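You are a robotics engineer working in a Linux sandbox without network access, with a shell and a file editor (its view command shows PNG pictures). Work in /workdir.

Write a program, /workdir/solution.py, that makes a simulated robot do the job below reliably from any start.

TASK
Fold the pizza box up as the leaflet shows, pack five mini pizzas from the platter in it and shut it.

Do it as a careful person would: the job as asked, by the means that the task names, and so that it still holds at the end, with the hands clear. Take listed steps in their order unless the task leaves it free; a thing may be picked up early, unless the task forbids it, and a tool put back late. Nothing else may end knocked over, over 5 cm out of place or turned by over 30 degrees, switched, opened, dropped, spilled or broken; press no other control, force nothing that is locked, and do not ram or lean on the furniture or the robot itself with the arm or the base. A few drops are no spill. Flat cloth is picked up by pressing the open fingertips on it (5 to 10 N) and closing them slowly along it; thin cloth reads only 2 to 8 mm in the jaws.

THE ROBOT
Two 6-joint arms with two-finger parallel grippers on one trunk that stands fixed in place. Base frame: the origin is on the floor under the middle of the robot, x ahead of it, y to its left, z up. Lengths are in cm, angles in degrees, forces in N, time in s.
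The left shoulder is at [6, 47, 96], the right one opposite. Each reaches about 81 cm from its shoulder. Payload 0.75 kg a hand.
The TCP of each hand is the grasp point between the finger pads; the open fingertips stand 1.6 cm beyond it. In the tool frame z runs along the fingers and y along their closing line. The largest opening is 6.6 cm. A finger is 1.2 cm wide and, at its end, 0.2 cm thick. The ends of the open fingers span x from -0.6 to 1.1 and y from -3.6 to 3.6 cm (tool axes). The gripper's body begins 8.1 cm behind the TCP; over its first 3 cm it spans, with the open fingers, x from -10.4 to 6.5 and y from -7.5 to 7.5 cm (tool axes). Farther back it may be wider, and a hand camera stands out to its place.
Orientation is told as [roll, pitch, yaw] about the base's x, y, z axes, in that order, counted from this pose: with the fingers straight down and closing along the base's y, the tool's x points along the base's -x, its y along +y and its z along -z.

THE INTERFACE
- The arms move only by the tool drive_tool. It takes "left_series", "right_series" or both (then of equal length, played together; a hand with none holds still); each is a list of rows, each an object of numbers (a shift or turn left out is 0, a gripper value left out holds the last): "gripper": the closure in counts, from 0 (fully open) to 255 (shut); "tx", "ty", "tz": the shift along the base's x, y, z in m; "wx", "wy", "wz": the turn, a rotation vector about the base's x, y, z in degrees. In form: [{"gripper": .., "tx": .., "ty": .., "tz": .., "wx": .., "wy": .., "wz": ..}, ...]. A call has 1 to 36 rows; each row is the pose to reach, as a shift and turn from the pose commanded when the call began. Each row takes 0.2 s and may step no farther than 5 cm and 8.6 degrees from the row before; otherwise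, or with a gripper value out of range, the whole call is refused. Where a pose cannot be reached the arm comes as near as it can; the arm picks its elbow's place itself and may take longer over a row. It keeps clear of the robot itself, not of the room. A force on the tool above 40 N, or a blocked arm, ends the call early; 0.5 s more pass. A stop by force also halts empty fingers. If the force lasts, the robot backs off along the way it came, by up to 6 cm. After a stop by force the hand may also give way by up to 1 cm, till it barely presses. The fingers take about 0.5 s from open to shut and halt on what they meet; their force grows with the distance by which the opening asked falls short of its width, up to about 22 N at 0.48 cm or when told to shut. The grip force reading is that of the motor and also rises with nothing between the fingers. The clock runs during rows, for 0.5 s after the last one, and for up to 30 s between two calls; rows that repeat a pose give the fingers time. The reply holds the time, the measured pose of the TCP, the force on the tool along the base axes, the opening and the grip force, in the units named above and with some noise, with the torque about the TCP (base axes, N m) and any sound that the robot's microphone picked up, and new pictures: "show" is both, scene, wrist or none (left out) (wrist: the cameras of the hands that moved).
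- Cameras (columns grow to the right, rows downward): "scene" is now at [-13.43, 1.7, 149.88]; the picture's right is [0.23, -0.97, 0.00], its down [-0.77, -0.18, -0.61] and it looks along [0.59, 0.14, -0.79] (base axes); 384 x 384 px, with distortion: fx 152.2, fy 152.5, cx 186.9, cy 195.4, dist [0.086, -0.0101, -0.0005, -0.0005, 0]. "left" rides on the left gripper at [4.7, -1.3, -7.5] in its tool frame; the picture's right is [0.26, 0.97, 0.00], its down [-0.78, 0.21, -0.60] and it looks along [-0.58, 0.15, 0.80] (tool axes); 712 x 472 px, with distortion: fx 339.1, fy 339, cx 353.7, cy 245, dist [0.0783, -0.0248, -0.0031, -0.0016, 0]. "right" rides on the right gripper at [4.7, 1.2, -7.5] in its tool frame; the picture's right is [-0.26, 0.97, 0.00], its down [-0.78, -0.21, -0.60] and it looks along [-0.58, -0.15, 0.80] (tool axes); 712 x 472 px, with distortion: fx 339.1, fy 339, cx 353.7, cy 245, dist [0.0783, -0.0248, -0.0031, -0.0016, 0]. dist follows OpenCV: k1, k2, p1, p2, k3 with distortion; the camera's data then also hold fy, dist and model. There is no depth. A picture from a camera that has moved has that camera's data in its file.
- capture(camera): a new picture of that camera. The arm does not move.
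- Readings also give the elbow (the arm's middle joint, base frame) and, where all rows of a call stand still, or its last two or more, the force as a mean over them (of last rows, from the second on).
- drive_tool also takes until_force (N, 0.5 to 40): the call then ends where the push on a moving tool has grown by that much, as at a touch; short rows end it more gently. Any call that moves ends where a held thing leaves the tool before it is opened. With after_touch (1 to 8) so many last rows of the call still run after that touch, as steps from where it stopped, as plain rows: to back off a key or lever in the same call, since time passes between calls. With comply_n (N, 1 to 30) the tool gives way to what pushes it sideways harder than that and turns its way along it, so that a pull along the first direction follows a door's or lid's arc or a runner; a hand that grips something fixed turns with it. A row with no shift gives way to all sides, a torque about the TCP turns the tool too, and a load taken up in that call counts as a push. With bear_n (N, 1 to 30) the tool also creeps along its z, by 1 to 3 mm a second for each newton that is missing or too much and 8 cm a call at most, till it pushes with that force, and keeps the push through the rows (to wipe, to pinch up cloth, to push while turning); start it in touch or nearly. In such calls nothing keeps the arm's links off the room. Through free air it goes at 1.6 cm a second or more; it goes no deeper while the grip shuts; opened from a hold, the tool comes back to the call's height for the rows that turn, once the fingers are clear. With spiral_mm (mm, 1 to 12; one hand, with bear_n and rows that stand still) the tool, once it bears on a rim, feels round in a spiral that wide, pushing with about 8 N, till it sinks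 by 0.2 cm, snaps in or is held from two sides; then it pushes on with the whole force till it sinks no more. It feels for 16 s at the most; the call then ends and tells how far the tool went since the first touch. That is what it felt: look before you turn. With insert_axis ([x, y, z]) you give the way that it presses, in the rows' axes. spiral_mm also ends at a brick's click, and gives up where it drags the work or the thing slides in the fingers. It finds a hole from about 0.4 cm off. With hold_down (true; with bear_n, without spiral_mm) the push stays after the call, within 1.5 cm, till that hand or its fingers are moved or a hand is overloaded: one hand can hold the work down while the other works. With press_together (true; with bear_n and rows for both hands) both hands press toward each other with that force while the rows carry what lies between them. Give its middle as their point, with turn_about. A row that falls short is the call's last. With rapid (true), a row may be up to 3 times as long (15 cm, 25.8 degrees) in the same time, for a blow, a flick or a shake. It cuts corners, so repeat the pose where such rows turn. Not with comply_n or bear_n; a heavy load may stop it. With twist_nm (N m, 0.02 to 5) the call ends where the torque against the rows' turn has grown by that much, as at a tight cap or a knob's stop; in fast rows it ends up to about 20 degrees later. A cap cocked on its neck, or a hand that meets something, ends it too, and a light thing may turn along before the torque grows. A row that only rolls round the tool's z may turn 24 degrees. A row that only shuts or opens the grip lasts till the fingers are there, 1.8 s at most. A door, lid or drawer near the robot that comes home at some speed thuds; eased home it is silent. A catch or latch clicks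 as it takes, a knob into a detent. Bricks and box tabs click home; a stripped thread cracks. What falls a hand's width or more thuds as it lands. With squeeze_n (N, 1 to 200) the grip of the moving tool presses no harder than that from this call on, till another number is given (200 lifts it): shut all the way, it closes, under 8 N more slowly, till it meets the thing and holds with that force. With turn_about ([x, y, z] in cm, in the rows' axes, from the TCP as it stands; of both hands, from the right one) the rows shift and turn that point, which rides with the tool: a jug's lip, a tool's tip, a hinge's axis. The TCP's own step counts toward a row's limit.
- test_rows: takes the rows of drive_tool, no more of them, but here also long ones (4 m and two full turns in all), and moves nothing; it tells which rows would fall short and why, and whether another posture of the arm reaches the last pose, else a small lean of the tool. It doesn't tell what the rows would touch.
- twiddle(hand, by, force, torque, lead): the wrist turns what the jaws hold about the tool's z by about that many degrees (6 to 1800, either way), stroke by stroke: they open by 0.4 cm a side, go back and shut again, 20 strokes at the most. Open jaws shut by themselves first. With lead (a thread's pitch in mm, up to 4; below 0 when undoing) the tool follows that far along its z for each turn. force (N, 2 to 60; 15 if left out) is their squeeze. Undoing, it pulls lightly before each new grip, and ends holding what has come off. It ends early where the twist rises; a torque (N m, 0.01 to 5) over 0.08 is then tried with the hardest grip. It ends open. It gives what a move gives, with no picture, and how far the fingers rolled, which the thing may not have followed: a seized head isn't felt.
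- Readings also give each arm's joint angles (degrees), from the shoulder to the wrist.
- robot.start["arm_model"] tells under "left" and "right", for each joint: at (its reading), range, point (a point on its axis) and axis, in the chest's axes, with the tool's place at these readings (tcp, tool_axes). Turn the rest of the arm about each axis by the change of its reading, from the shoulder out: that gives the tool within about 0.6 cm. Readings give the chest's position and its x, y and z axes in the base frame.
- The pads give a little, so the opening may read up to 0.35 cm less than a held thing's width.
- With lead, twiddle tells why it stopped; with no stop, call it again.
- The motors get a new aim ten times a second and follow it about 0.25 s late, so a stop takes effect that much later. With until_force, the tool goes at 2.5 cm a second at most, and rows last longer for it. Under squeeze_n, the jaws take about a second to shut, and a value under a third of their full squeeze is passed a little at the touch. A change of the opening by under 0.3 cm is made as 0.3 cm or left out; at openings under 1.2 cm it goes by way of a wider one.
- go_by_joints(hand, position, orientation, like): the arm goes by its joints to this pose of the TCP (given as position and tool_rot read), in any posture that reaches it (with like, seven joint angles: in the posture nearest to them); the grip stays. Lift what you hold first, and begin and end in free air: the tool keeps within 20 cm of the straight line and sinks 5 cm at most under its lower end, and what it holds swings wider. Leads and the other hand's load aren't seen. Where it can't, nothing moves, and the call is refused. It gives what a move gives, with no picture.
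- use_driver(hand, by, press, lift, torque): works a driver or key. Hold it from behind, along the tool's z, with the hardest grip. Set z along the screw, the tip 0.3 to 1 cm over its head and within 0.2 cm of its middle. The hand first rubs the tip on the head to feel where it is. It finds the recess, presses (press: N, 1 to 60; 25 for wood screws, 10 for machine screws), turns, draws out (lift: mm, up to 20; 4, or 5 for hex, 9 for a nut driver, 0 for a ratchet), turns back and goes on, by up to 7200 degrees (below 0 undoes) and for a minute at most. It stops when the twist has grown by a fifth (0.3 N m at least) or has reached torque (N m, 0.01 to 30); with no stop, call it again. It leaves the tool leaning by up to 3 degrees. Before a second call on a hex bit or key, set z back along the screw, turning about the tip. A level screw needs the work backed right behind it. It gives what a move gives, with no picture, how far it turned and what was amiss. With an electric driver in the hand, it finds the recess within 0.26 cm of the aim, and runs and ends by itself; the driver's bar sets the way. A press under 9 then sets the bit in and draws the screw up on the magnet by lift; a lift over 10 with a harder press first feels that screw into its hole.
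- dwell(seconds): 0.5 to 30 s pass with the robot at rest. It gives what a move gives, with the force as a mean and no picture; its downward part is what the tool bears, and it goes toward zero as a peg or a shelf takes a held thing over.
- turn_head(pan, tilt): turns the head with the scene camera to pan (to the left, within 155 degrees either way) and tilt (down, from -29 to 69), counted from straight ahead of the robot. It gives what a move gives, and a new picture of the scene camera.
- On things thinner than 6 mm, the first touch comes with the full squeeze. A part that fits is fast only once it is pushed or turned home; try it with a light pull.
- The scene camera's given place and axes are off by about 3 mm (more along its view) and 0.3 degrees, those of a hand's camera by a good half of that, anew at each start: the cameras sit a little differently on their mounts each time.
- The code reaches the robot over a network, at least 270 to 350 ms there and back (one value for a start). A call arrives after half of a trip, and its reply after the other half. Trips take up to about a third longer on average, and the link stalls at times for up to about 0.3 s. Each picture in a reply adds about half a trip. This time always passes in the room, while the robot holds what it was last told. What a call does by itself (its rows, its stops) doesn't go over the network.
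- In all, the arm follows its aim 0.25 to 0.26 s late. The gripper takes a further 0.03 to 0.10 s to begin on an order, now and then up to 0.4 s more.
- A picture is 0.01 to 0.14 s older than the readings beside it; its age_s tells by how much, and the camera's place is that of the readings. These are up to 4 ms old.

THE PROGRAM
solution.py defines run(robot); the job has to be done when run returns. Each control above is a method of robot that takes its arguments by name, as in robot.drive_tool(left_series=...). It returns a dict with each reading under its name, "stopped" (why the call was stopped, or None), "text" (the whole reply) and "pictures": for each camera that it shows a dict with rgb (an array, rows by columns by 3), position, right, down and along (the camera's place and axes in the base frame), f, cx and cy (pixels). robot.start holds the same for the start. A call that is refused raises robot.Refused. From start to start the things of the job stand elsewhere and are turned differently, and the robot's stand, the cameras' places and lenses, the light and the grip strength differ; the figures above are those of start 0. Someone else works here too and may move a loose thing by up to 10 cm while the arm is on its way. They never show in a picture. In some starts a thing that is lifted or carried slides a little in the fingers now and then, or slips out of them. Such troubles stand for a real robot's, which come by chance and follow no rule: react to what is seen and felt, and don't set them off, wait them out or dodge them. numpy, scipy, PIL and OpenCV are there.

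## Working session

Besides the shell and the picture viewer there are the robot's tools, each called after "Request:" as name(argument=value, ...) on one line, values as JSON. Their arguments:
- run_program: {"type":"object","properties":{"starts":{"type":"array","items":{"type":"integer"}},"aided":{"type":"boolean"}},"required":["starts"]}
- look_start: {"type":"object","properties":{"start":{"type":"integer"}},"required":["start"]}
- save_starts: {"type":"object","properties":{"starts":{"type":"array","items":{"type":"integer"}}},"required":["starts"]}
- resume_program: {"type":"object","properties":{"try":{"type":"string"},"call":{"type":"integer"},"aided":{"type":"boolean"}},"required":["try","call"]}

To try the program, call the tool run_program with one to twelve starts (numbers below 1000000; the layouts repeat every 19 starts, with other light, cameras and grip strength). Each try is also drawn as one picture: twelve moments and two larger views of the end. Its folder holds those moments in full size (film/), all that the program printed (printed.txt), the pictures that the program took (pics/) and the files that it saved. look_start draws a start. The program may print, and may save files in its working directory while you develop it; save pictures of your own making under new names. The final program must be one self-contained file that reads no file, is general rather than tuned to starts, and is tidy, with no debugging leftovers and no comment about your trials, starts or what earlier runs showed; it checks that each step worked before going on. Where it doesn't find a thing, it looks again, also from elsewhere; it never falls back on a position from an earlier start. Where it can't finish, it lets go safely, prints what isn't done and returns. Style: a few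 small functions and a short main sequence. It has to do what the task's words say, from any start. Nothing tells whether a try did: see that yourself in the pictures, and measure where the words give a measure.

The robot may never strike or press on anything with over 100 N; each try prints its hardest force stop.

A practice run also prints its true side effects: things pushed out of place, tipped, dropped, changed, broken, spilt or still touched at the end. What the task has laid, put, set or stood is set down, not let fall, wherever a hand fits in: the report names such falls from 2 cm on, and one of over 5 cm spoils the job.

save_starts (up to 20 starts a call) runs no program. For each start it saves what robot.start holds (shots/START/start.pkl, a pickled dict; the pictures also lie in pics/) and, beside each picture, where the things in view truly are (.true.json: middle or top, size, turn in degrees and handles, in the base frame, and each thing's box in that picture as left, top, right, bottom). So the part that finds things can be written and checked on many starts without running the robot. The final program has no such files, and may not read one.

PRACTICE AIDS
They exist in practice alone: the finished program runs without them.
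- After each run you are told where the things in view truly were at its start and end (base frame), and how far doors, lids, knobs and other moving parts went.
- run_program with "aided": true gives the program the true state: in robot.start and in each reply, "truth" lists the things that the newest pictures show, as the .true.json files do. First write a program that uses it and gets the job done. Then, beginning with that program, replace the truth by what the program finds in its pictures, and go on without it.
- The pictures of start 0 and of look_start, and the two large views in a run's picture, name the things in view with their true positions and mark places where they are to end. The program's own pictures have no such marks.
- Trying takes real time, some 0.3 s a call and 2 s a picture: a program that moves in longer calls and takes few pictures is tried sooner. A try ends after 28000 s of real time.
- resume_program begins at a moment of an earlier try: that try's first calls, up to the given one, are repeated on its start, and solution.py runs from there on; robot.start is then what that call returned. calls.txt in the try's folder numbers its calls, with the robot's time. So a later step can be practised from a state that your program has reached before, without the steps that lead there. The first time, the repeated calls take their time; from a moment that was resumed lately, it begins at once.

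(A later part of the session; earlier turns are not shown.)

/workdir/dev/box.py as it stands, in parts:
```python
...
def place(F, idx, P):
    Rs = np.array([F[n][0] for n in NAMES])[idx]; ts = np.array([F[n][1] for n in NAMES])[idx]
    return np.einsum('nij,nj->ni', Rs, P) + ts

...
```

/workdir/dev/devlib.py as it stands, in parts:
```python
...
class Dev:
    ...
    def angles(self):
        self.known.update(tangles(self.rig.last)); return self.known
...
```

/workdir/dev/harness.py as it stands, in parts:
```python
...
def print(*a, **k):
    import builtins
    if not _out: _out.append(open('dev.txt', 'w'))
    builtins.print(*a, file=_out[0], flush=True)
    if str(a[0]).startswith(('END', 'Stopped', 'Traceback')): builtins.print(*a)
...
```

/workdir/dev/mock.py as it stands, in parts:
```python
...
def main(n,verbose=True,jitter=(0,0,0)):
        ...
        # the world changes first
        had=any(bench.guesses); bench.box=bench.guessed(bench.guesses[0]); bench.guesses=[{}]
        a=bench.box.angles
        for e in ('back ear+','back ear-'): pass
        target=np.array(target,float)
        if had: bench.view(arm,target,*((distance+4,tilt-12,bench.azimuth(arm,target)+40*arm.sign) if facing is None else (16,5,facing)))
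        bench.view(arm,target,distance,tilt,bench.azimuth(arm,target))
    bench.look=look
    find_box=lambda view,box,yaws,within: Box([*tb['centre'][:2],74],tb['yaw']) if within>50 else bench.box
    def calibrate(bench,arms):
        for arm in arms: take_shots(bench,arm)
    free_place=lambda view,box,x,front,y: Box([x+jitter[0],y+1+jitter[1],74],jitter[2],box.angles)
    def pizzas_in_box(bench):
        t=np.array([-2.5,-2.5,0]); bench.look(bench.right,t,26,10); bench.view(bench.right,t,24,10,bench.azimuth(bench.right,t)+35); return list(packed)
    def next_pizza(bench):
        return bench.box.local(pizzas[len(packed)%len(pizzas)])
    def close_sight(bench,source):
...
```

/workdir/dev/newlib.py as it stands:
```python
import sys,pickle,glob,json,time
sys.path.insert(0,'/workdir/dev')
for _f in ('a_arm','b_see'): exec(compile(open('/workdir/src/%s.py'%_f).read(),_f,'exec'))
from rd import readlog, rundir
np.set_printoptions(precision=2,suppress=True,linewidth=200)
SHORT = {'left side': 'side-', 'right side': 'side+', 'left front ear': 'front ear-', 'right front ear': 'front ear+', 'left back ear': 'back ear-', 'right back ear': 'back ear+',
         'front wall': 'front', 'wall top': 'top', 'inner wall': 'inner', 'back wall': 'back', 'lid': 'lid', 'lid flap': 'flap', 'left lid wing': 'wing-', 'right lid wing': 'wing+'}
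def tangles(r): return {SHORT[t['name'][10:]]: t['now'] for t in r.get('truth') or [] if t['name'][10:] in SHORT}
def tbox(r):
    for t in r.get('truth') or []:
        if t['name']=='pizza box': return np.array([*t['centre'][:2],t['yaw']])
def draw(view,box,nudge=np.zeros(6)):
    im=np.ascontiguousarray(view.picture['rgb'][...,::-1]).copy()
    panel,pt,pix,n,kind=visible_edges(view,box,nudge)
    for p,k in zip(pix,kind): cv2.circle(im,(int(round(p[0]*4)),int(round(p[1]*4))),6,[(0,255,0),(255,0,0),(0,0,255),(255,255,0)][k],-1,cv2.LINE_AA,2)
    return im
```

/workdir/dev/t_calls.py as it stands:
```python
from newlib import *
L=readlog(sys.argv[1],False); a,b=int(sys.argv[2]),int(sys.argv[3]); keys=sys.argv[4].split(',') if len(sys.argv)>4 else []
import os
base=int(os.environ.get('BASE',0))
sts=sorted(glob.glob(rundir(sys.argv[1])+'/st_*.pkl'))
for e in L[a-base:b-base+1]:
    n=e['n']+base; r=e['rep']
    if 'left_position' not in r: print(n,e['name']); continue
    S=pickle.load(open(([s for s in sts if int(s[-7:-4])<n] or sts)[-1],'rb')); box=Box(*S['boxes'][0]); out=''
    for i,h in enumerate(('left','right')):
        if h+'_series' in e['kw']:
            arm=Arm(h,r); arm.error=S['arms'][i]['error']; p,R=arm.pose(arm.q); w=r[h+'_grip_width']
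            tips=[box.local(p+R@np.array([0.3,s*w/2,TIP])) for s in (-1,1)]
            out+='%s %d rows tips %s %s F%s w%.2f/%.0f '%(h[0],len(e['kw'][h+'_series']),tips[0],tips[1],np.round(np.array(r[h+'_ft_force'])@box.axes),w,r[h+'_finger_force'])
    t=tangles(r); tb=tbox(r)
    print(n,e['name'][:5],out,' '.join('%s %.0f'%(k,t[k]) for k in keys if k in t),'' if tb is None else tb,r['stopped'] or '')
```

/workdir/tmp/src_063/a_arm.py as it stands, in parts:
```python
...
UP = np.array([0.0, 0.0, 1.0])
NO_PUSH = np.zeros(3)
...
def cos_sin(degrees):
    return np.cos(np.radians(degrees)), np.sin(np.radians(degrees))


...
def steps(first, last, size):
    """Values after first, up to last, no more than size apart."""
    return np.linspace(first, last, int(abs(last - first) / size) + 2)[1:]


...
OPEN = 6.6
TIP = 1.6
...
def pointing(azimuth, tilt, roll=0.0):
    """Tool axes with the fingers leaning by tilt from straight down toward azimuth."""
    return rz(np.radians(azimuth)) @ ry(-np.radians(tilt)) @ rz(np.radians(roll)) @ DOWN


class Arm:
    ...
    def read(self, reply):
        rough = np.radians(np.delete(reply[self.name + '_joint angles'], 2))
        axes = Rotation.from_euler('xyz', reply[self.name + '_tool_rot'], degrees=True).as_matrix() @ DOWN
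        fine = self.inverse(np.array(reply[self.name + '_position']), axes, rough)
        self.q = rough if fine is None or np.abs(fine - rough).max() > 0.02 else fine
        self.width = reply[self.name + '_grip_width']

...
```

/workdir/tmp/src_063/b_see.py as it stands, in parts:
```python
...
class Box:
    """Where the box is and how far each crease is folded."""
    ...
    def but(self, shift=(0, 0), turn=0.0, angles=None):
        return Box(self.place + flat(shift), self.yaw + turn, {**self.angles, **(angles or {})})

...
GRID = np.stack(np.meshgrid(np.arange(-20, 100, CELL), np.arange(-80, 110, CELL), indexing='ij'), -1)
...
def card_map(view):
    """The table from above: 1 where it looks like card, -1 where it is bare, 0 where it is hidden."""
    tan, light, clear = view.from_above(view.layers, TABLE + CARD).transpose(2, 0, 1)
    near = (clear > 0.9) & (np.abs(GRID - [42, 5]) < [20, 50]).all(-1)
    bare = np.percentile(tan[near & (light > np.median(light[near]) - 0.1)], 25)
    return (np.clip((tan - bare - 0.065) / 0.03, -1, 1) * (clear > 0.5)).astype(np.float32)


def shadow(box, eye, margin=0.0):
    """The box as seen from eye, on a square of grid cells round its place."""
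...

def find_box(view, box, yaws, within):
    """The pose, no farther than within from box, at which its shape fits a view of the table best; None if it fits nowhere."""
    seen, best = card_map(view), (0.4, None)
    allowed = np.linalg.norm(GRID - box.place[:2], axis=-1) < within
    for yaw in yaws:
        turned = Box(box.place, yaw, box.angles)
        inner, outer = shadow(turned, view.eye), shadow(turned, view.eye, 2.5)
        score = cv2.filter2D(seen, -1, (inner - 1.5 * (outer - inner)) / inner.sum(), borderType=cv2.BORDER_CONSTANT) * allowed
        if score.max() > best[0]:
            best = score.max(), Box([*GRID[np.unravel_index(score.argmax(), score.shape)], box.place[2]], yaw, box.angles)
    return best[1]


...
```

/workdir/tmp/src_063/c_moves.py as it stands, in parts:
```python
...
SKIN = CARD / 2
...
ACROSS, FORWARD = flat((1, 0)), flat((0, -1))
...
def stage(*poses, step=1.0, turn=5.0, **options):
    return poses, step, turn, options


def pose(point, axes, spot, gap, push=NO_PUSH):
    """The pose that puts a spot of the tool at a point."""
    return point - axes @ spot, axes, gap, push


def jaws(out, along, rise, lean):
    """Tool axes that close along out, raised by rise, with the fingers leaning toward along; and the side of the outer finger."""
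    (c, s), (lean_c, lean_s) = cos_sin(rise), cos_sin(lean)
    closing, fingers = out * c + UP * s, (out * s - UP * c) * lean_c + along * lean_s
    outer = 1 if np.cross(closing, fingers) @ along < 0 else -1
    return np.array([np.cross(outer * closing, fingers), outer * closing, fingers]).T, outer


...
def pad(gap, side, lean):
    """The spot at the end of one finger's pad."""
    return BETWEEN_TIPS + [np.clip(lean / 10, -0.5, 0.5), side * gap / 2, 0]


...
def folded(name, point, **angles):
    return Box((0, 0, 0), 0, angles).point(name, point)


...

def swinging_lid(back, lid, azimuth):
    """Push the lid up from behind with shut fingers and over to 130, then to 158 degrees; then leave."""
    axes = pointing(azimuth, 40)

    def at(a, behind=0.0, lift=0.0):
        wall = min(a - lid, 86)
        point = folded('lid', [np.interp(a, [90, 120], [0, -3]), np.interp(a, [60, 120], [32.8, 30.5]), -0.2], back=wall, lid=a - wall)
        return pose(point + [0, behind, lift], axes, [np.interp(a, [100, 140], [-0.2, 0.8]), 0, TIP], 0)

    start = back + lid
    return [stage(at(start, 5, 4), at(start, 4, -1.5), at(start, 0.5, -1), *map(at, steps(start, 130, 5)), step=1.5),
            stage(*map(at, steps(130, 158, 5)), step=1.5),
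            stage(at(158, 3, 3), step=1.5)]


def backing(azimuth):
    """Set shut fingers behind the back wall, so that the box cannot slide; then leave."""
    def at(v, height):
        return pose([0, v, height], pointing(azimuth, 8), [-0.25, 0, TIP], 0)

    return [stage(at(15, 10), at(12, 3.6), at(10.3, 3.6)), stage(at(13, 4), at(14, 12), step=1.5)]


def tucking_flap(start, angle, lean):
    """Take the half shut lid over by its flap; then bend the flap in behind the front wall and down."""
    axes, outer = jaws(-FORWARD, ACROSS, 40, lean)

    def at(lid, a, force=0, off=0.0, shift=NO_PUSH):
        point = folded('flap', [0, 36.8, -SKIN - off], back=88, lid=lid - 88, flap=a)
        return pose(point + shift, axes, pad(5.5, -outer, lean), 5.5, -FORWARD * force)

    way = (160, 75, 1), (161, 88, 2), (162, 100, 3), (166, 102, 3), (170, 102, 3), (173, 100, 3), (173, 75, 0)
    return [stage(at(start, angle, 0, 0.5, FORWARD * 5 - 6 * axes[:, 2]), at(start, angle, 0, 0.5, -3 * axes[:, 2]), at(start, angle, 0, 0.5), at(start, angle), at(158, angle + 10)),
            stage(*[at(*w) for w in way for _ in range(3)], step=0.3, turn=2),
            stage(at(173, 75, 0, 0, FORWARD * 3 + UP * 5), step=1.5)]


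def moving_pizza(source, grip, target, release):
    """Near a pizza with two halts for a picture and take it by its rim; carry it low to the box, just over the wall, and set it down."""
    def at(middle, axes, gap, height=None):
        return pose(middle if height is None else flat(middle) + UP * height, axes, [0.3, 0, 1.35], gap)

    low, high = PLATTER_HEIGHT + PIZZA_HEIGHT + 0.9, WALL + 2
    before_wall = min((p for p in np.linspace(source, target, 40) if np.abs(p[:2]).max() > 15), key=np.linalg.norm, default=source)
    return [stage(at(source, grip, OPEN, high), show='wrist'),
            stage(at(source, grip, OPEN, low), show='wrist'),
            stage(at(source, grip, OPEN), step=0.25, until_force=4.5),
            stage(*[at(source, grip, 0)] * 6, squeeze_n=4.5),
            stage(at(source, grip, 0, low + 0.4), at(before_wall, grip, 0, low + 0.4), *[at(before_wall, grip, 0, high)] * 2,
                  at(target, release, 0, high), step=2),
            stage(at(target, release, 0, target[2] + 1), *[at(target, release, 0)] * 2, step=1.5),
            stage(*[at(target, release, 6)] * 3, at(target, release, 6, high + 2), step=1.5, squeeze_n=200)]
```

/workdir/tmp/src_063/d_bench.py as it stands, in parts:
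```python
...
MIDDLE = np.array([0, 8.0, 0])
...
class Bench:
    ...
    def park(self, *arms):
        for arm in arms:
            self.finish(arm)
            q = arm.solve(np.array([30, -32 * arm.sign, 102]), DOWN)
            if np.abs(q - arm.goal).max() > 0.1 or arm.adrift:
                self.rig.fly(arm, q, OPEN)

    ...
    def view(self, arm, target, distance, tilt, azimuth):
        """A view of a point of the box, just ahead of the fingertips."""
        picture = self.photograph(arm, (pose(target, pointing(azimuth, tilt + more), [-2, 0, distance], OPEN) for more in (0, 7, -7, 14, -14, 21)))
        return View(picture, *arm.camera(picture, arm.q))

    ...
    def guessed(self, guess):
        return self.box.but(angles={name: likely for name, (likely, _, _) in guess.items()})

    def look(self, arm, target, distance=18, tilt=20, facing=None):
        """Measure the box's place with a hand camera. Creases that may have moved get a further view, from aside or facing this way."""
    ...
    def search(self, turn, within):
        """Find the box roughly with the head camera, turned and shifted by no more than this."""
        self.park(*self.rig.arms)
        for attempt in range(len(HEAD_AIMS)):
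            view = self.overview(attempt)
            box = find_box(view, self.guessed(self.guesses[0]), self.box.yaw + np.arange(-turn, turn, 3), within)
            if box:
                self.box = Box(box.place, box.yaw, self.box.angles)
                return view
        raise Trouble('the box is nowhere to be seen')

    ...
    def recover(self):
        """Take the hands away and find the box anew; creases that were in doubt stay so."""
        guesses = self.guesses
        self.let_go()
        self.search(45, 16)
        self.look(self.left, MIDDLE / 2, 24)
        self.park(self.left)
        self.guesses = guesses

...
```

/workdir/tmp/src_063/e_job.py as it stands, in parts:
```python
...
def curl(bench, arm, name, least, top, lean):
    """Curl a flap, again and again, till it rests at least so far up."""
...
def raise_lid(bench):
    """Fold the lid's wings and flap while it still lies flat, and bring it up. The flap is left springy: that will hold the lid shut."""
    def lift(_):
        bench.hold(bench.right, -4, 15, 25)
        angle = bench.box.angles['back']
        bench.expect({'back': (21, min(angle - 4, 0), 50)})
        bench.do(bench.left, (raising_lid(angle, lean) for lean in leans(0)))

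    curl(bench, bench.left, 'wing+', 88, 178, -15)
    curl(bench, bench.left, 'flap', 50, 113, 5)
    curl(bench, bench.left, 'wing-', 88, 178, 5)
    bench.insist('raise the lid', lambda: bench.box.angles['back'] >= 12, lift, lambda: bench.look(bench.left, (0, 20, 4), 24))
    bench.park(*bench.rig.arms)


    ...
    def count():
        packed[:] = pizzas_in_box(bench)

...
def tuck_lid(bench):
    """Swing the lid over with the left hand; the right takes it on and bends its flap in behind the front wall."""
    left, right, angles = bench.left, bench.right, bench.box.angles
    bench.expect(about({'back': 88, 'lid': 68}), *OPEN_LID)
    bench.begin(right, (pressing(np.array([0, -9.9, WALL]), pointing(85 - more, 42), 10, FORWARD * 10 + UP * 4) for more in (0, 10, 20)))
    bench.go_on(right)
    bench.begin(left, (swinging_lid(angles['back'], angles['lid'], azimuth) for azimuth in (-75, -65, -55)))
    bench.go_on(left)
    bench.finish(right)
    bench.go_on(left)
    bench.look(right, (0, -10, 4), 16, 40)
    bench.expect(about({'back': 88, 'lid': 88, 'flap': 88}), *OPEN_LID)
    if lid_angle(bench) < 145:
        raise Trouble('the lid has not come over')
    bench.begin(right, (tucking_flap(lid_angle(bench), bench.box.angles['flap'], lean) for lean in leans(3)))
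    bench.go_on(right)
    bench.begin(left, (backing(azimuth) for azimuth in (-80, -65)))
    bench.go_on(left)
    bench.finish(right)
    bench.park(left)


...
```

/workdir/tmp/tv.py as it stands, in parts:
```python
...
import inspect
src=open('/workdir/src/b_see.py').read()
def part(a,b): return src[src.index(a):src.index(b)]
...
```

```bash
cd /workdir/dev; python3 t_calls.py 063_start16 484 514 back,lid,flap | cut -c1-165; echo; python3 t_calls.py 063_start12 414 422 back,lid,flap | cut -c1-165; ls ../runs/063_start16/film
```

```text
484 drive r 1 rows tips [ -4.92 -20.3   13.59] [ -9.84 -15.89  13.62] F[0. 1. 3.] w6.61/0  lid 67 flap 57 [40.4  0.  -1. ] 
485 drive r 12 rows tips [ -0.24 -18.94  15.95] [ -0.26 -14.69  19.46] F[-5. -2.  0.] w5.51/0  lid 67 flap 57 [40.4  0.  -1. ] 
486 drive r 14 rows tips [ 0.28 -9.74 10.72] [ 0.3  -5.52 14.26] F[-5. -4.  2.] w5.51/0  lid 68 flap 61 [40.4  0.  -1. ] 
487 drive l 3 rows tips [-3.1  -1.25 14.14] [-3.1  -1.25 14.14] F[ 5. -6. -2.] w0.00/23  lid 69 flap 61 [40.4  0.  -1. ] 
488 drive l 7 rows tips [-0.18 15.54 10.07] [-0.18 15.54 10.07] F[-2.  1.  2.] w0.00/24  back 89 lid 69 flap 61 [40.4  0.  -1. ] 
489 drive l 11 rows tips [-0.2  11.05  3.34] [-0.2  11.05  3.34] F[-7.  8.  4.] w0.00/24  back 90 lid 67 flap 64 [40.4 -0.1 -1. ] 
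490 drive r 36 rows tips [-0.03 -8.11  5.78] [-0.06 -4.    9.34] F[-1. -2.  8.] w5.43/0  back 90 lid 88 flap 21 [40.6  0.  -1. ] 
491 drive r 6 rows tips [ 0.14 -9.33  5.9 ] [ 0.09 -5.23  9.46] F[3. 6. 0.] w5.43/0  back 91 lid 87 flap 27 [40.6 -0.3 -1. ] 
492 drive r 4 rows tips [  0.07 -12.97  10.36] [ 0.07 -8.76 13.91] F[ 5.  4. -2.] w5.51/0  back 84 lid 68 flap 44 [40.5 -0.8  0. ] 
493 drive l 8 rows tips [-0.3  14.55 11.85] [-0.3  14.55 11.85] F[ 1. -1. -4.] w0.00/24  back 84 lid 67 flap 44 [40.5 -0.8  0. ] 
494 drive l 14 rows tips [-11.87  28.34  26.1 ] [-11.97  34.95  26.13] F[ 4. -4.  0.] w6.61/0  lid 67 flap 44 [40.5 -0.8  0. ] 
495 drive r 17 rows tips [  3.33 -16.94  23.69] [ -3.28 -17.    23.68] F[ 1.  0. -4.] w6.61/0  lid 52 flap 45 [40.5 -0.8  0. ] 
496 drive r 1 rows tips [  3.34 -16.97  23.73] [ -3.27 -17.05  23.73] F[ 2.  2. -2.] w6.61/0  lid 52 flap 45 [40.5 -0.8  0. ] 
497 drive r 10 rows tips [ -5.47 -17.75  17.84] [-10.55 -13.52  17.83] F[ 5.  5. -1.] w6.61/0  lid 52 flap 45 [40.5 -0.8  0. ] 
498 drive r 1 rows tips [ -5.49 -17.79  17.82] [-10.57 -13.56  17.81] F[ 4.  4. -1.] w6.61/0  lid 52 flap 45 [40.5 -0.8  0. ] 
499 drive r 1 rows tips [ -5.47 -17.76  17.81] [-10.46 -13.42  17.79] F[ 4.  4. -3.] w6.61/0  lid 52 flap 45 [40.5 -0.8  0. ] 
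500 drive r 1 rows tips [ -5.49 -17.76  17.81] [-10.48 -13.42  17.8 ] F[ 3.  4. -2.] w6.61/0  lid 52 flap 45 [40.5 -0.8  0. ] 
501 drive r 9 rows tips [-0.05 -9.58 11.92] [-0.05 -9.58 11.92] F[-5. -3.  2.] w0.00/24  lid 52 flap 45 [40.5 -0.8  0. ] 
502 drive r 10 rows tips [ 0.01 -9.73  5.37] [ 0.01 -9.73  5.37] F[-0.  1. 11.] w0.00/25   [40.5 -0.8  0. ] 
503 drive l 18 rows tips [-1.31 15.54 23.41] [-1.31 15.54 23.41] F[-4.  3. -1.] w0.00/24  lid 52 flap 45 [40.5 -0.8  0. ] 
504 drive l 20 rows tips [-2.35  1.51 18.5 ] [-2.35  1.51 18.5 ] F[-10.  16.  16.] w0.00/25  lid 60 flap 45 [41.1 -1.1 -1. ] 
505 drive r 9 rows tips [ -0.06 -19.54   9.49] [ -0.06 -19.54   9.49] F[ 5.  2. -4.] w0.00/25  lid 59 flap 45 [41.3 -2.3  0. ] 
506 drive l 7 rows tips [-2.21 -4.15 12.4 ] [-2.21 -4.15 12.4 ] F[-4.  7. 10.] w0.00/25  back 69 lid 58 flap 45 [ 42.6 -10.5  11. ] 
507 drive r 4 rows tips [  2.44 -20.68  19.01] [ -4.16 -20.2   19.02] F[ 1.  1. -4.] w6.61/0  back 70 lid 58 flap 45 [ 42.6 -10.6  11. ] 
508 drive r 1 rows tips [  2.49 -20.72  19.07] [ -4.11 -20.25  19.05] F[ 1. -0. -4.] w6.61/0  back 70 lid 58 flap 45 [ 42.6 -10.6  11. ] 
509 drive r 11 rows tips [ -5.1  -20.32  13.66] [ -9.85 -15.72  13.68] F[1. 0. 2.] w6.61/0  back 71 lid 58 flap 45 [ 42.6 -10.6  11. ] 
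510 drive r 1 rows tips [ -5.11 -20.32  13.65] [ -9.87 -15.73  13.65] F[1. 0. 3.] w6.61/0  back 72 lid 58 flap 45 [ 42.6 -10.6  11. ] 
511 drive r 8 rows tips [-12.5  -19.84  18.75] [-15.4  -13.9   18.76] F[ 1.  1. -4.] w6.61/0  back 72 lid 58 flap 45 [ 42.6 -10.6  11. ] 
512 drive r 1 rows tips [-12.45 -19.84  18.81] [-15.37 -13.91  18.82] F[ 0.  1. -4.] w6.61/0  back 72 lid 58 flap 45 [ 42.6 -10.6  11. ] 
513 drive r 13 rows tips [ -3.13 -25.3   19.36] [ -9.2  -22.68  19.29] F[ 1. -0.  3.] w6.61/0  back 73 lid 57 flap 45 [ 42.6 -10.6  11. ] 
514 drive r 1 rows tips [ -3.14 -25.27  19.36] [ -9.2  -22.61  19.31] F[ 0. -0.  4.] w6.61/0  back 73 lid 57 flap 45 [ 42.6 -10.6  11. ] 

414 drive r 1 rows tips [ -4.38 -20.79  13.46] [ -9.52 -16.66  13.48] F[2. 3. 2.] w6.59/0  lid 66 flap 59 [39.4 -0.2 -3. ] 
415 drive r 12 rows tips [  0.07 -18.7   16.58] [  0.04 -14.47  20.1 ] F[-5. -2.  1.] w5.50/0  lid 66 flap 59 [39.4 -0.2 -3. ] 
416 drive r 14 rows tips [ 0.25 -9.6  10.36] [ 0.27 -5.36 13.87] F[-2. -1.  4.] w5.50/0  lid 70 flap 65 [39.4 -0.2 -3. ] 
417 drive l 3 rows tips [-2.85 -1.09 14.2 ] [-2.85 -1.09 14.2 ] F[ 5. -7. -2.] w0.00/16  lid 70 flap 65 [39.4 -0.2 -3. ] 
418 drive l 7 rows tips [ 0.21 15.37  9.89] [ 0.21 15.37  9.89] F[-5.  4.  1.] w0.00/16  back 89 lid 70 flap 65 [39.4 -0.2 -3. ] 
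419 drive l 11 rows tips [ 0.1  11.13  3.47] [ 0.1  11.13  3.47] F[-7.  8.  2.] w0.00/17  back 90 lid 68 flap 70 [39.4 -0.2 -3. ] 
420 drive r 36 rows tips [ 0.42 -9.09  4.98] [ 0.37 -4.88  8.52] F[ 6.  4. -4.] w5.50/1  back 90 lid 82 flap 100 [39.5 -0.3 -3. ] 
421 drive r 5 rows tips [ 0.18 -9.77  5.25] [ 0.15 -5.59  8.76] F[ 5.  5. -5.] w5.46/0  back 89 lid 83 flap 93 [39.5 -0.5 -3. ] 
422 drive r 4 rows tips [  0.37 -12.92  10.17] [ 0.37 -8.71 13.71] F[ 4.  4. -3.] w5.50/0  back 89 lid 83 flap 93 [39.5 -0.5 -3. ] 
00_0s.png
01_46s.png
02_97s.png
03_199s.png
04_321s.png
05_507s.png
06_679s.png
07_844s.png
08_1047s.png
09_1291s.png
10_1505s.png
11_1616s.png
```

```bash
cd /workdir; python3 - <<'E'
def sub(f, a, b):
    s=open(f).read(); assert s.count(a)==1,(f,a,s.count(a)); open(f,'w').write(s.replace(a,b))
D='src/d_bench.py'; J='src/e_job.py'; C='src/c_moves.py'; B='src/b_see.py'
s=open(C).read(); a=s.index("def swinging_lid"); b=s.index("def backing")
s=s[:a]+'''def swinging_lid(back, lid, azimuth):
    """Push the lid up from behind with shut fingers, then over to 158 degrees; then leave.

    Its wings only enter when the back wall stands, so a lid that was bent before is pushed by that wall first.
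    """
    def at(name, v, wall, total, behind=0.0, lift=0.0, force=0):
        point = folded(name, [np.interp(total, [90, 120], [0, -3]), v, -0.2], back=wall, lid=total - wall)
        return pose(point + [0, behind, lift], pointing(azimuth, 40), [np.interp(total, [100, 140], [-0.2, 0.8]), 0, TIP], 0, FORWARD * force)

    def by_lid(total, *shift):
        return at('lid', np.interp(total, [60, 120], [32.8, 30.5]), min(total - lid, 86), total, *shift)

    if lid < 25:
        rising = [by_lid(back + lid, *shift) for shift in ((5, 4), (4, -1.5), (0.5, -1))] + [by_lid(a) for a in steps(back + lid, 130, 5)]
    else:
        rising = ([at('back', 14.2, back, back, *shift) for shift in ((9, 9), (2.5, 0))]
                  + [at('back', 14.2, a, 90, force=(a - back) / 8) for a in (back, *steps(back, 90, 6), 90)]
                  + [at('lid', v, 90, total, force=force) for v, total, force in ((15.5, 144, 4), (18, 146, 3), (24, 148, 1), (30.5, 150, 0))])
    return [stage(*rising, step=1.5 if lid < 25 else 0.7), stage(*map(by_lid, steps(130 if lid < 25 else 150, 158, 5)), step=1.5),
            stage(by_lid(158, 3, 3), step=1.5)]


'''+s[b:]
a=s.index("def tucking_flap"); b=s.index("def moving_pizza")
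s=s[:a]+'''def tucking_flap(start, angle, lean):
    """Hold the half shut lid down with the upper finger; then bend its flap with the lower pad, and lower it in behind the front wall."""
    lever, span = 2.6, 4.5

    def rise_for(total, a):
        return np.degrees(np.arcsin((lever * cos_sin(a)[1] + SKIN) / span)) + total - 180

    def holding(total, rise, gap, back=0.0, lift=0.0):
        axes, upper = jaws(-FORWARD, ACROSS, rise, lean)
        return pose(folded('lid', [0, 32.3, -SKIN], back=88, lid=total - 88) + UP * lift - axes[:, 2] * back, axes, pad(gap, upper, lean), gap)

    def bending(total, a, force, shift=NO_PUSH):
        axes, upper = jaws(-FORWARD, ACROSS, rise_for(total, a), lean)
        point = folded('flap', [0, 34.3 + lever, -SKIN], back=88, lid=total - 88, flap=a)
        return pose(point + shift, axes, pad(span, -upper, lean), span, -FORWARD * force)

    way = (160, angle, 0), (160, 75, 1), (160, 90, 2.5), (161, 104, 4), (166, 105, 4), (170, 105, 4), (172.5, 102, 3), (172.5, 75, 0)
    return [stage(holding(start, 40, OPEN, 9), holding(start, 40, OPEN, 0.5, 0.5), *[holding(160, 40, OPEN)] * 2),
            stage(*[holding(160, rise, OPEN) for rise in steps(40, rise_for(160, angle), 5)], *[bending(*w) for w in way for _ in range(3)], step=0.3, turn=3),
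            stage(bending(172.5, 75, 0, FORWARD * 3 + UP * 5), step=1.5)]


'''+s[b:]
open(C,'w').write(s)
sub(J,"pointing(85 - more, 42), 10, FORWARD * 10 + UP * 4)","pointing(85 - more, 55), 10, FORWARD * 10 + UP * 4)")
sub(J,"curl(bench, bench.left, 'flap', 50, 113, 5)","curl(bench, bench.left, 'flap', 48, 113, 5)")
sub(B,'''def find_box(view, box, yaws, within):
    """The pose, no farther than within from box, at which its shape fits a view of the table best; None if it fits nowhere."""
    seen, best = card_map(view), (0.4, None)
    allowed = np.linalg.norm(GRID - box.place[:2], axis=-1) < within
    for yaw in yaws:
        turned = Box(box.place, yaw, box.angles)
        inner, outer = shadow(turned, view.eye), shadow(turned, view.eye, 2.5)
        score = cv2.filter2D(seen, -1, (inner - 1.5 * (outer - inner)) / inner.sum(), borderType=cv2.BORDER_CONSTANT) * allowed
        if score.max() > best[0]:
            best = score.max(), Box([*GRID[np.unravel_index(score.argmax(), score.shape)], box.place[2]], yaw, box.angles)
    return best[1]''','''def find_box(view, boxes, within):
    """The one of these boxes, shifted by no more than within, whose shape fits a view of the table best; None if none fits."""
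    seen, best = card_map(view), (0.4, None)
    for box in boxes:
        inner, outer = shadow(box, view.eye), shadow(box, view.eye, 2.5)
        score = cv2.filter2D(seen, -1, (inner - 1.5 * (outer - inner)) / inner.sum(), borderType=cv2.BORDER_CONSTANT)
        score *= np.linalg.norm(GRID - box.place[:2], axis=-1) < within
        if score.max() > best[0]:
            best = score.max(), box.but(GRID[np.unravel_index(score.argmax(), score.shape)] - box.place[:2])
    return best[1]''')
sub(D,"find_box(view, self.guessed(self.guesses[0]), self.box.yaw + np.arange(-turn, turn, 3), within)",
      "find_box(view, [self.guessed(guess).but(turn=a) for guess in self.guesses for a in np.arange(-turn, turn, 3)], within)")
sub(D,"""        self.look(self.left, MIDDLE / 2, 24)
        self.park(self.left)
""","""        if self.box.angles['back'] < 8:
            self.look(self.left, MIDDLE / 2, 24)
        else:
            self.look(self.right, (0, -4, 2), 26, 35)
        self.park(*self.rig.arms)
""")
sub('dev/mock.py',"find_box=lambda view,box,yaws,within:","find_box=lambda view,boxes,within:")
E
cat > tmp/xm.py <<'E'
_shut0 = shut
def shut(bench):
    _shut0(bench); print('again'); bench.box = bench.box.but(angles={'back': 50, 'lid': 52, 'flap': 45}); bench.look(bench.right, (0, -6, 4), 20, 35); _shut0(bench); bench.box = bench.box.but(angles={'back': 50, 'lid': 52, 'flap': 45}); bench.recover()
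STEPS = STEPS[:-1] + (shut,)
E
EXTRA=tmp/xm.py python3 dev/mock.py -v 2 2>&1 | sed -n '/^shut/,$p' | cut -c1-135
```

```text
shut calls 395 clock 1135 pics 93
  right fly once/tuck_lid            rows  14 hands  24.1 box   6.7 top/5          low 11.8 deck 17.0 q5   41..  73 q3> 74 
  right once/tuck_lid                rows  10 hands  37.9 box   6.2 side-/4        low  5.7 deck 14.8 q5   41..  41 q3>110 
  left  fly once/tuck_lid            rows  20 hands  40.2 box   1.4 flap/0         low 11.6 deck 17.1 q5   51..  80 q3>113 
  left  once/tuck_lid                rows  45 hands  13.0 box   2.1 flap/0         low  9.2 deck 14.6 q5   30..  51 q3> 97 
  right once/tuck_lid                rows   9 hands  13.0 box   6.2 side-/4        low  5.7 deck 14.8 q5   41..  49 q3>110 
  left  once/tuck_lid                rows   6 hands  15.4 box   9.5 side-/10       low 14.2 deck 14.6 q5   24..  29 q3> 90 
  right fly once/tuck_lid            rows   7 hands  13.1 box   7.9 flap/5         low 11.4 deck 17.0 q5   50..  55 q3>105 
  right once/tuck_lid                rows   1 hands  13.1 box  14.1 wing-/8        low 24.1 deck 21.6 q5   55..  55 q3>105 
  right fly once/tuck_lid            rows  10 hands  11.3 box   5.9 flap/5         low 13.4 deck 10.6 q5    4..  50 q3>108 
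  right once/tuck_lid                rows   1 hands  12.2 box  10.9 wing-/8        low 16.5 deck 10.6 q5    4..   4 q3>136 
  right fly once/tuck_lid            rows  12 hands   7.6 box   5.9 flap/5         low 13.7 deck 11.6 q5    7..  43 q3>107 
  right once/tuck_lid                rows  13 hands   2.9 box   5.4 flap/10        low 11.3 deck 18.5 q5   34..  43 q3>101 
  left  once/tuck_lid                rows   3 hands   3.6 box   7.4 lid/10         low 15.2 deck 15.2 q5   25..  26 q3> 92 
  left  fly once/tuck_lid            rows   7 hands   7.0 box   4.5 lid/0          low  9.9 deck 17.3 q5   30..  53 q3> 95 
  left  once/tuck_lid                rows  11 hands   8.3 box   5.9 lid/8          low 11.1 deck 15.9 q5   46..  53 q3> 89 
  right once/tuck_lid                rows  59 hands   4.1 box   1.9 flap/10        low 10.4 deck 17.7 q5   34..  57 q3> 79 
  right once/tuck_lid                rows   4 hands   8.4 box   4.2 flap/10        low 12.0 deck 18.2 q5   36..  40 q3> 96 
  left  tuck_lid/park                rows   8 hands  11.9 box   6.6 lid/8          low 11.3 deck 15.9 q5   46..  57 q3> 92 
  left  fly tuck_lid/park            rows  14 hands  15.7 box   9.8 lid/0          low 13.9 deck 19.5 q5   59..  81 q3> 94 
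  right fly once/look                rows  16 hands  34.8 box   6.8 flap/0         low 10.9 deck 20.5 q5   42..  66 q3> 90 
  right once/look                    rows   1 hands  35.5 box  23.2 wing-/10       low 29.4 deck 24.6 q5   66..  66 q3> 90 
  right fly once/look                rows   9 hands  34.7 box  11.0 wing-/5        low 17.7 deck 14.7 q5   21..  61 q3> 94 
  right once/look                    rows   1 hands  36.2 box  15.2 wing-/10       low 21.6 deck 14.7 q5   21..  21 q3>126 
  right fly shut/once                rows   5 hands  29.1 box   5.5 lid/0          low 11.8 deck 16.0 q5   24..  33 q3> 95 
  right shut/once                    rows   9 hands  29.1 box   5.5 wing-/10       low 10.0 deck 15.0 q5   25..  33 q3> 95 
  right shut/once                    rows   6 hands  28.7 box   5.5 wing-/10       low 10.0 deck 15.0 q5   25..  35 q3> 94 
  right fly shut/look                rows   6 hands  29.4 box  10.8 top/0          low 15.8 deck 20.5 q5   40..  66 q3> 90 
  right shut/look                    rows   1 hands  35.5 box  25.7 side-/10       low 29.4 deck 24.6 q5   66..  66 q3> 90 
  right fly shut/look                rows   9 hands  34.7 box  12.6 side-/5        low 17.7 deck 14.7 q5   21..  61 q3> 94 
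  right shut/look                    rows   1 hands  36.2 box  17.2 side-/10       low 21.6 deck 14.7 q5   21..  21 q3>126 
again
  right fly                          rows   1 hands  36.2 box  12.6 side-/5        low 17.7 deck 14.7 q5   21..  21 q3>126 
  right                              rows   1 hands  36.2 box  17.2 side-/10       low 21.6 deck 14.7 q5   21..  21 q3>126 
  right fly once/tuck_lid            rows  11 hands  35.0 box   6.7 top/5          low 11.8 deck 14.8 q5   23..  41 q3>111 
  right once/tuck_lid                rows  10 hands  37.9 box   6.2 side-/4        low  5.7 deck 14.8 q5   41..  41 q3>110 
  left  fly once/tuck_lid            rows  22 hands  31.9 box   9.8 lid/0          low 11.7 deck 17.1 q5   37..  79 q3>113 
  left  once/tuck_lid                rows  58 hands   9.4 box  -3.3 lid/5          low  5.7 deck 11.8 q5   21..  37 q3> 91 BOX 
  right once/tuck_lid                rows   9 hands   9.0 box   6.2 side-/4        low  5.7 deck 14.8 q5   41..  49 q3>110 
  left  once/tuck_lid                rows   2 hands  15.4 box  -3.1 flap/6         low 14.2 deck 14.6 q5   24..  25 q3> 90 BOX 
  right fly once/tuck_lid            rows   7 hands  13.1 box   7.4 flap/5         low 11.4 deck 17.0 q5   50..  55 q3>105 
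  right once/tuck_lid                rows   1 hands  13.1 box  14.1 wing-/8        low 24.1 deck 21.6 q5   55..  55 q3>105 
  right fly once/tuck_lid            rows  10 hands  11.3 box   4.9 flap/5         low 13.4 deck 10.6 q5    4..  50 q3>108 
  right once/tuck_lid                rows   1 hands  12.2 box  10.9 wing-/8        low 16.5 deck 10.6 q5    4..   4 q3>136 
  right fly once/tuck_lid            rows  12 hands   7.6 box   5.1 flap/5         low 13.7 deck 11.6 q5    7..  43 q3>107 
  right once/tuck_lid                rows  13 hands   2.9 box   4.6 flap/10        low 11.3 deck 18.5 q5   34..  43 q3>101 
  left  once/tuck_lid                rows   3 hands   3.6 box   7.4 lid/10         low 15.2 deck 15.2 q5   25..  26 q3> 92 
  left  fly once/tuck_lid            rows   7 hands   7.0 box   4.5 lid/0          low  9.9 deck 17.3 q5   30..  53 q3> 95 
  left  once/tuck_lid                rows  11 hands   8.3 box   5.9 lid/8          low 11.1 deck 15.9 q5   46..  53 q3> 89 
  right once/tuck_lid                rows  62 hands   4.1 box   1.5 flap/10        low 10.4 deck 17.7 q5   34..  63 q3> 74 
  right once/tuck_lid                rows   4 hands   8.4 box   3.6 flap/10        low 12.0 deck 18.2 q5   36..  40 q3> 96 
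  left  tuck_lid/park                rows   8 hands  11.9 box   6.6 lid/8          low 11.3 deck 15.9 q5   46..  57 q3> 92 
  left  fly tuck_lid/park            rows  14 hands  15.7 box   9.8 lid/0          low 13.9 deck 19.5 q5   59..  81 q3> 94 
  right fly once/look                rows  16 hands  34.8 box   6.8 flap/0         low 10.9 deck 20.5 q5   42..  66 q3> 90 
  right once/look                    rows   1 hands  35.5 box  23.2 wing-/10       low 29.4 deck 24.6 q5   66..  66 q3> 90 
  right fly once/look                rows   9 hands  34.7 box  11.0 wing-/5        low 17.7 deck 14.7 q5   21..  61 q3> 94 
  right once/look                    rows   1 hands  36.2 box  15.2 wing-/10       low 21.6 deck 14.7 q5   21..  21 q3>126 
  right fly shut/once                rows   5 hands  29.1 box   5.5 lid/0          low 11.8 deck 16.0 q5   24..  33 q3> 95 
  right shut/once                    rows   9 hands  29.1 box   5.5 wing-/10       low 10.0 deck 15.0 q5   25..  33 q3> 95 
  right shut/once                    rows   6 hands  28.7 box   5.5 wing-/10       low 10.0 deck 15.0 q5   25..  35 q3> 94 
  right fly shut/look                rows   6 hands  29.4 box  10.8 top/0          low 15.8 deck 20.5 q5   40..  66 q3> 90 
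  right shut/look                    rows   1 hands  35.5 box  25.7 side-/10       low 29.4 deck 24.6 q5   66..  66 q3> 90 
  right fly shut/look                rows   9 hands  34.7 box  12.6 side-/5        low 17.7 deck 14.7 q5   21..  61 q3> 94 
  right shut/look                    rows   1 hands  36.2 box  17.2 side-/10       low 21.6 deck 14.7 q5   21..  21 q3>126 
  left  recover/let_go               rows   5 hands  36.2 box  16.3 wing-/0        low 35.1 deck 21.4 q5   82..  83 q3>111 
  right recover/let_go               rows   5 hands  36.2 box  17.5 side-/10       low 21.9 deck 14.9 q5   22..  23 q3>125 
  right fly search/park              rows  11 hands  37.4 box  14.7 side-/5        low 19.6 deck 16.6 q5   29..  81 q3>113 
  right fly recover                  rows  11 hands  36.8 box  15.7 side-/0        low 20.6 deck 15.5 q5   27..  76 q3>114 
  right recover                      rows   1 hands  36.8 box  20.4 wing-/4        low 24.5 deck 15.5 q5   27..  27 q3>127 
  right fly recover/park             rows  11 hands  38.1 box  16.4 side-/0        low 21.3 deck 16.6 q5   32..  81 q3>113 
2 done calls 468 clock 1339 pics 108 {'front': 90, 'top': 87, 'inner': 92, 'back': 50, 'lid': 52, 'flap': 45, 'side-': 90, 'front ear-'
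```

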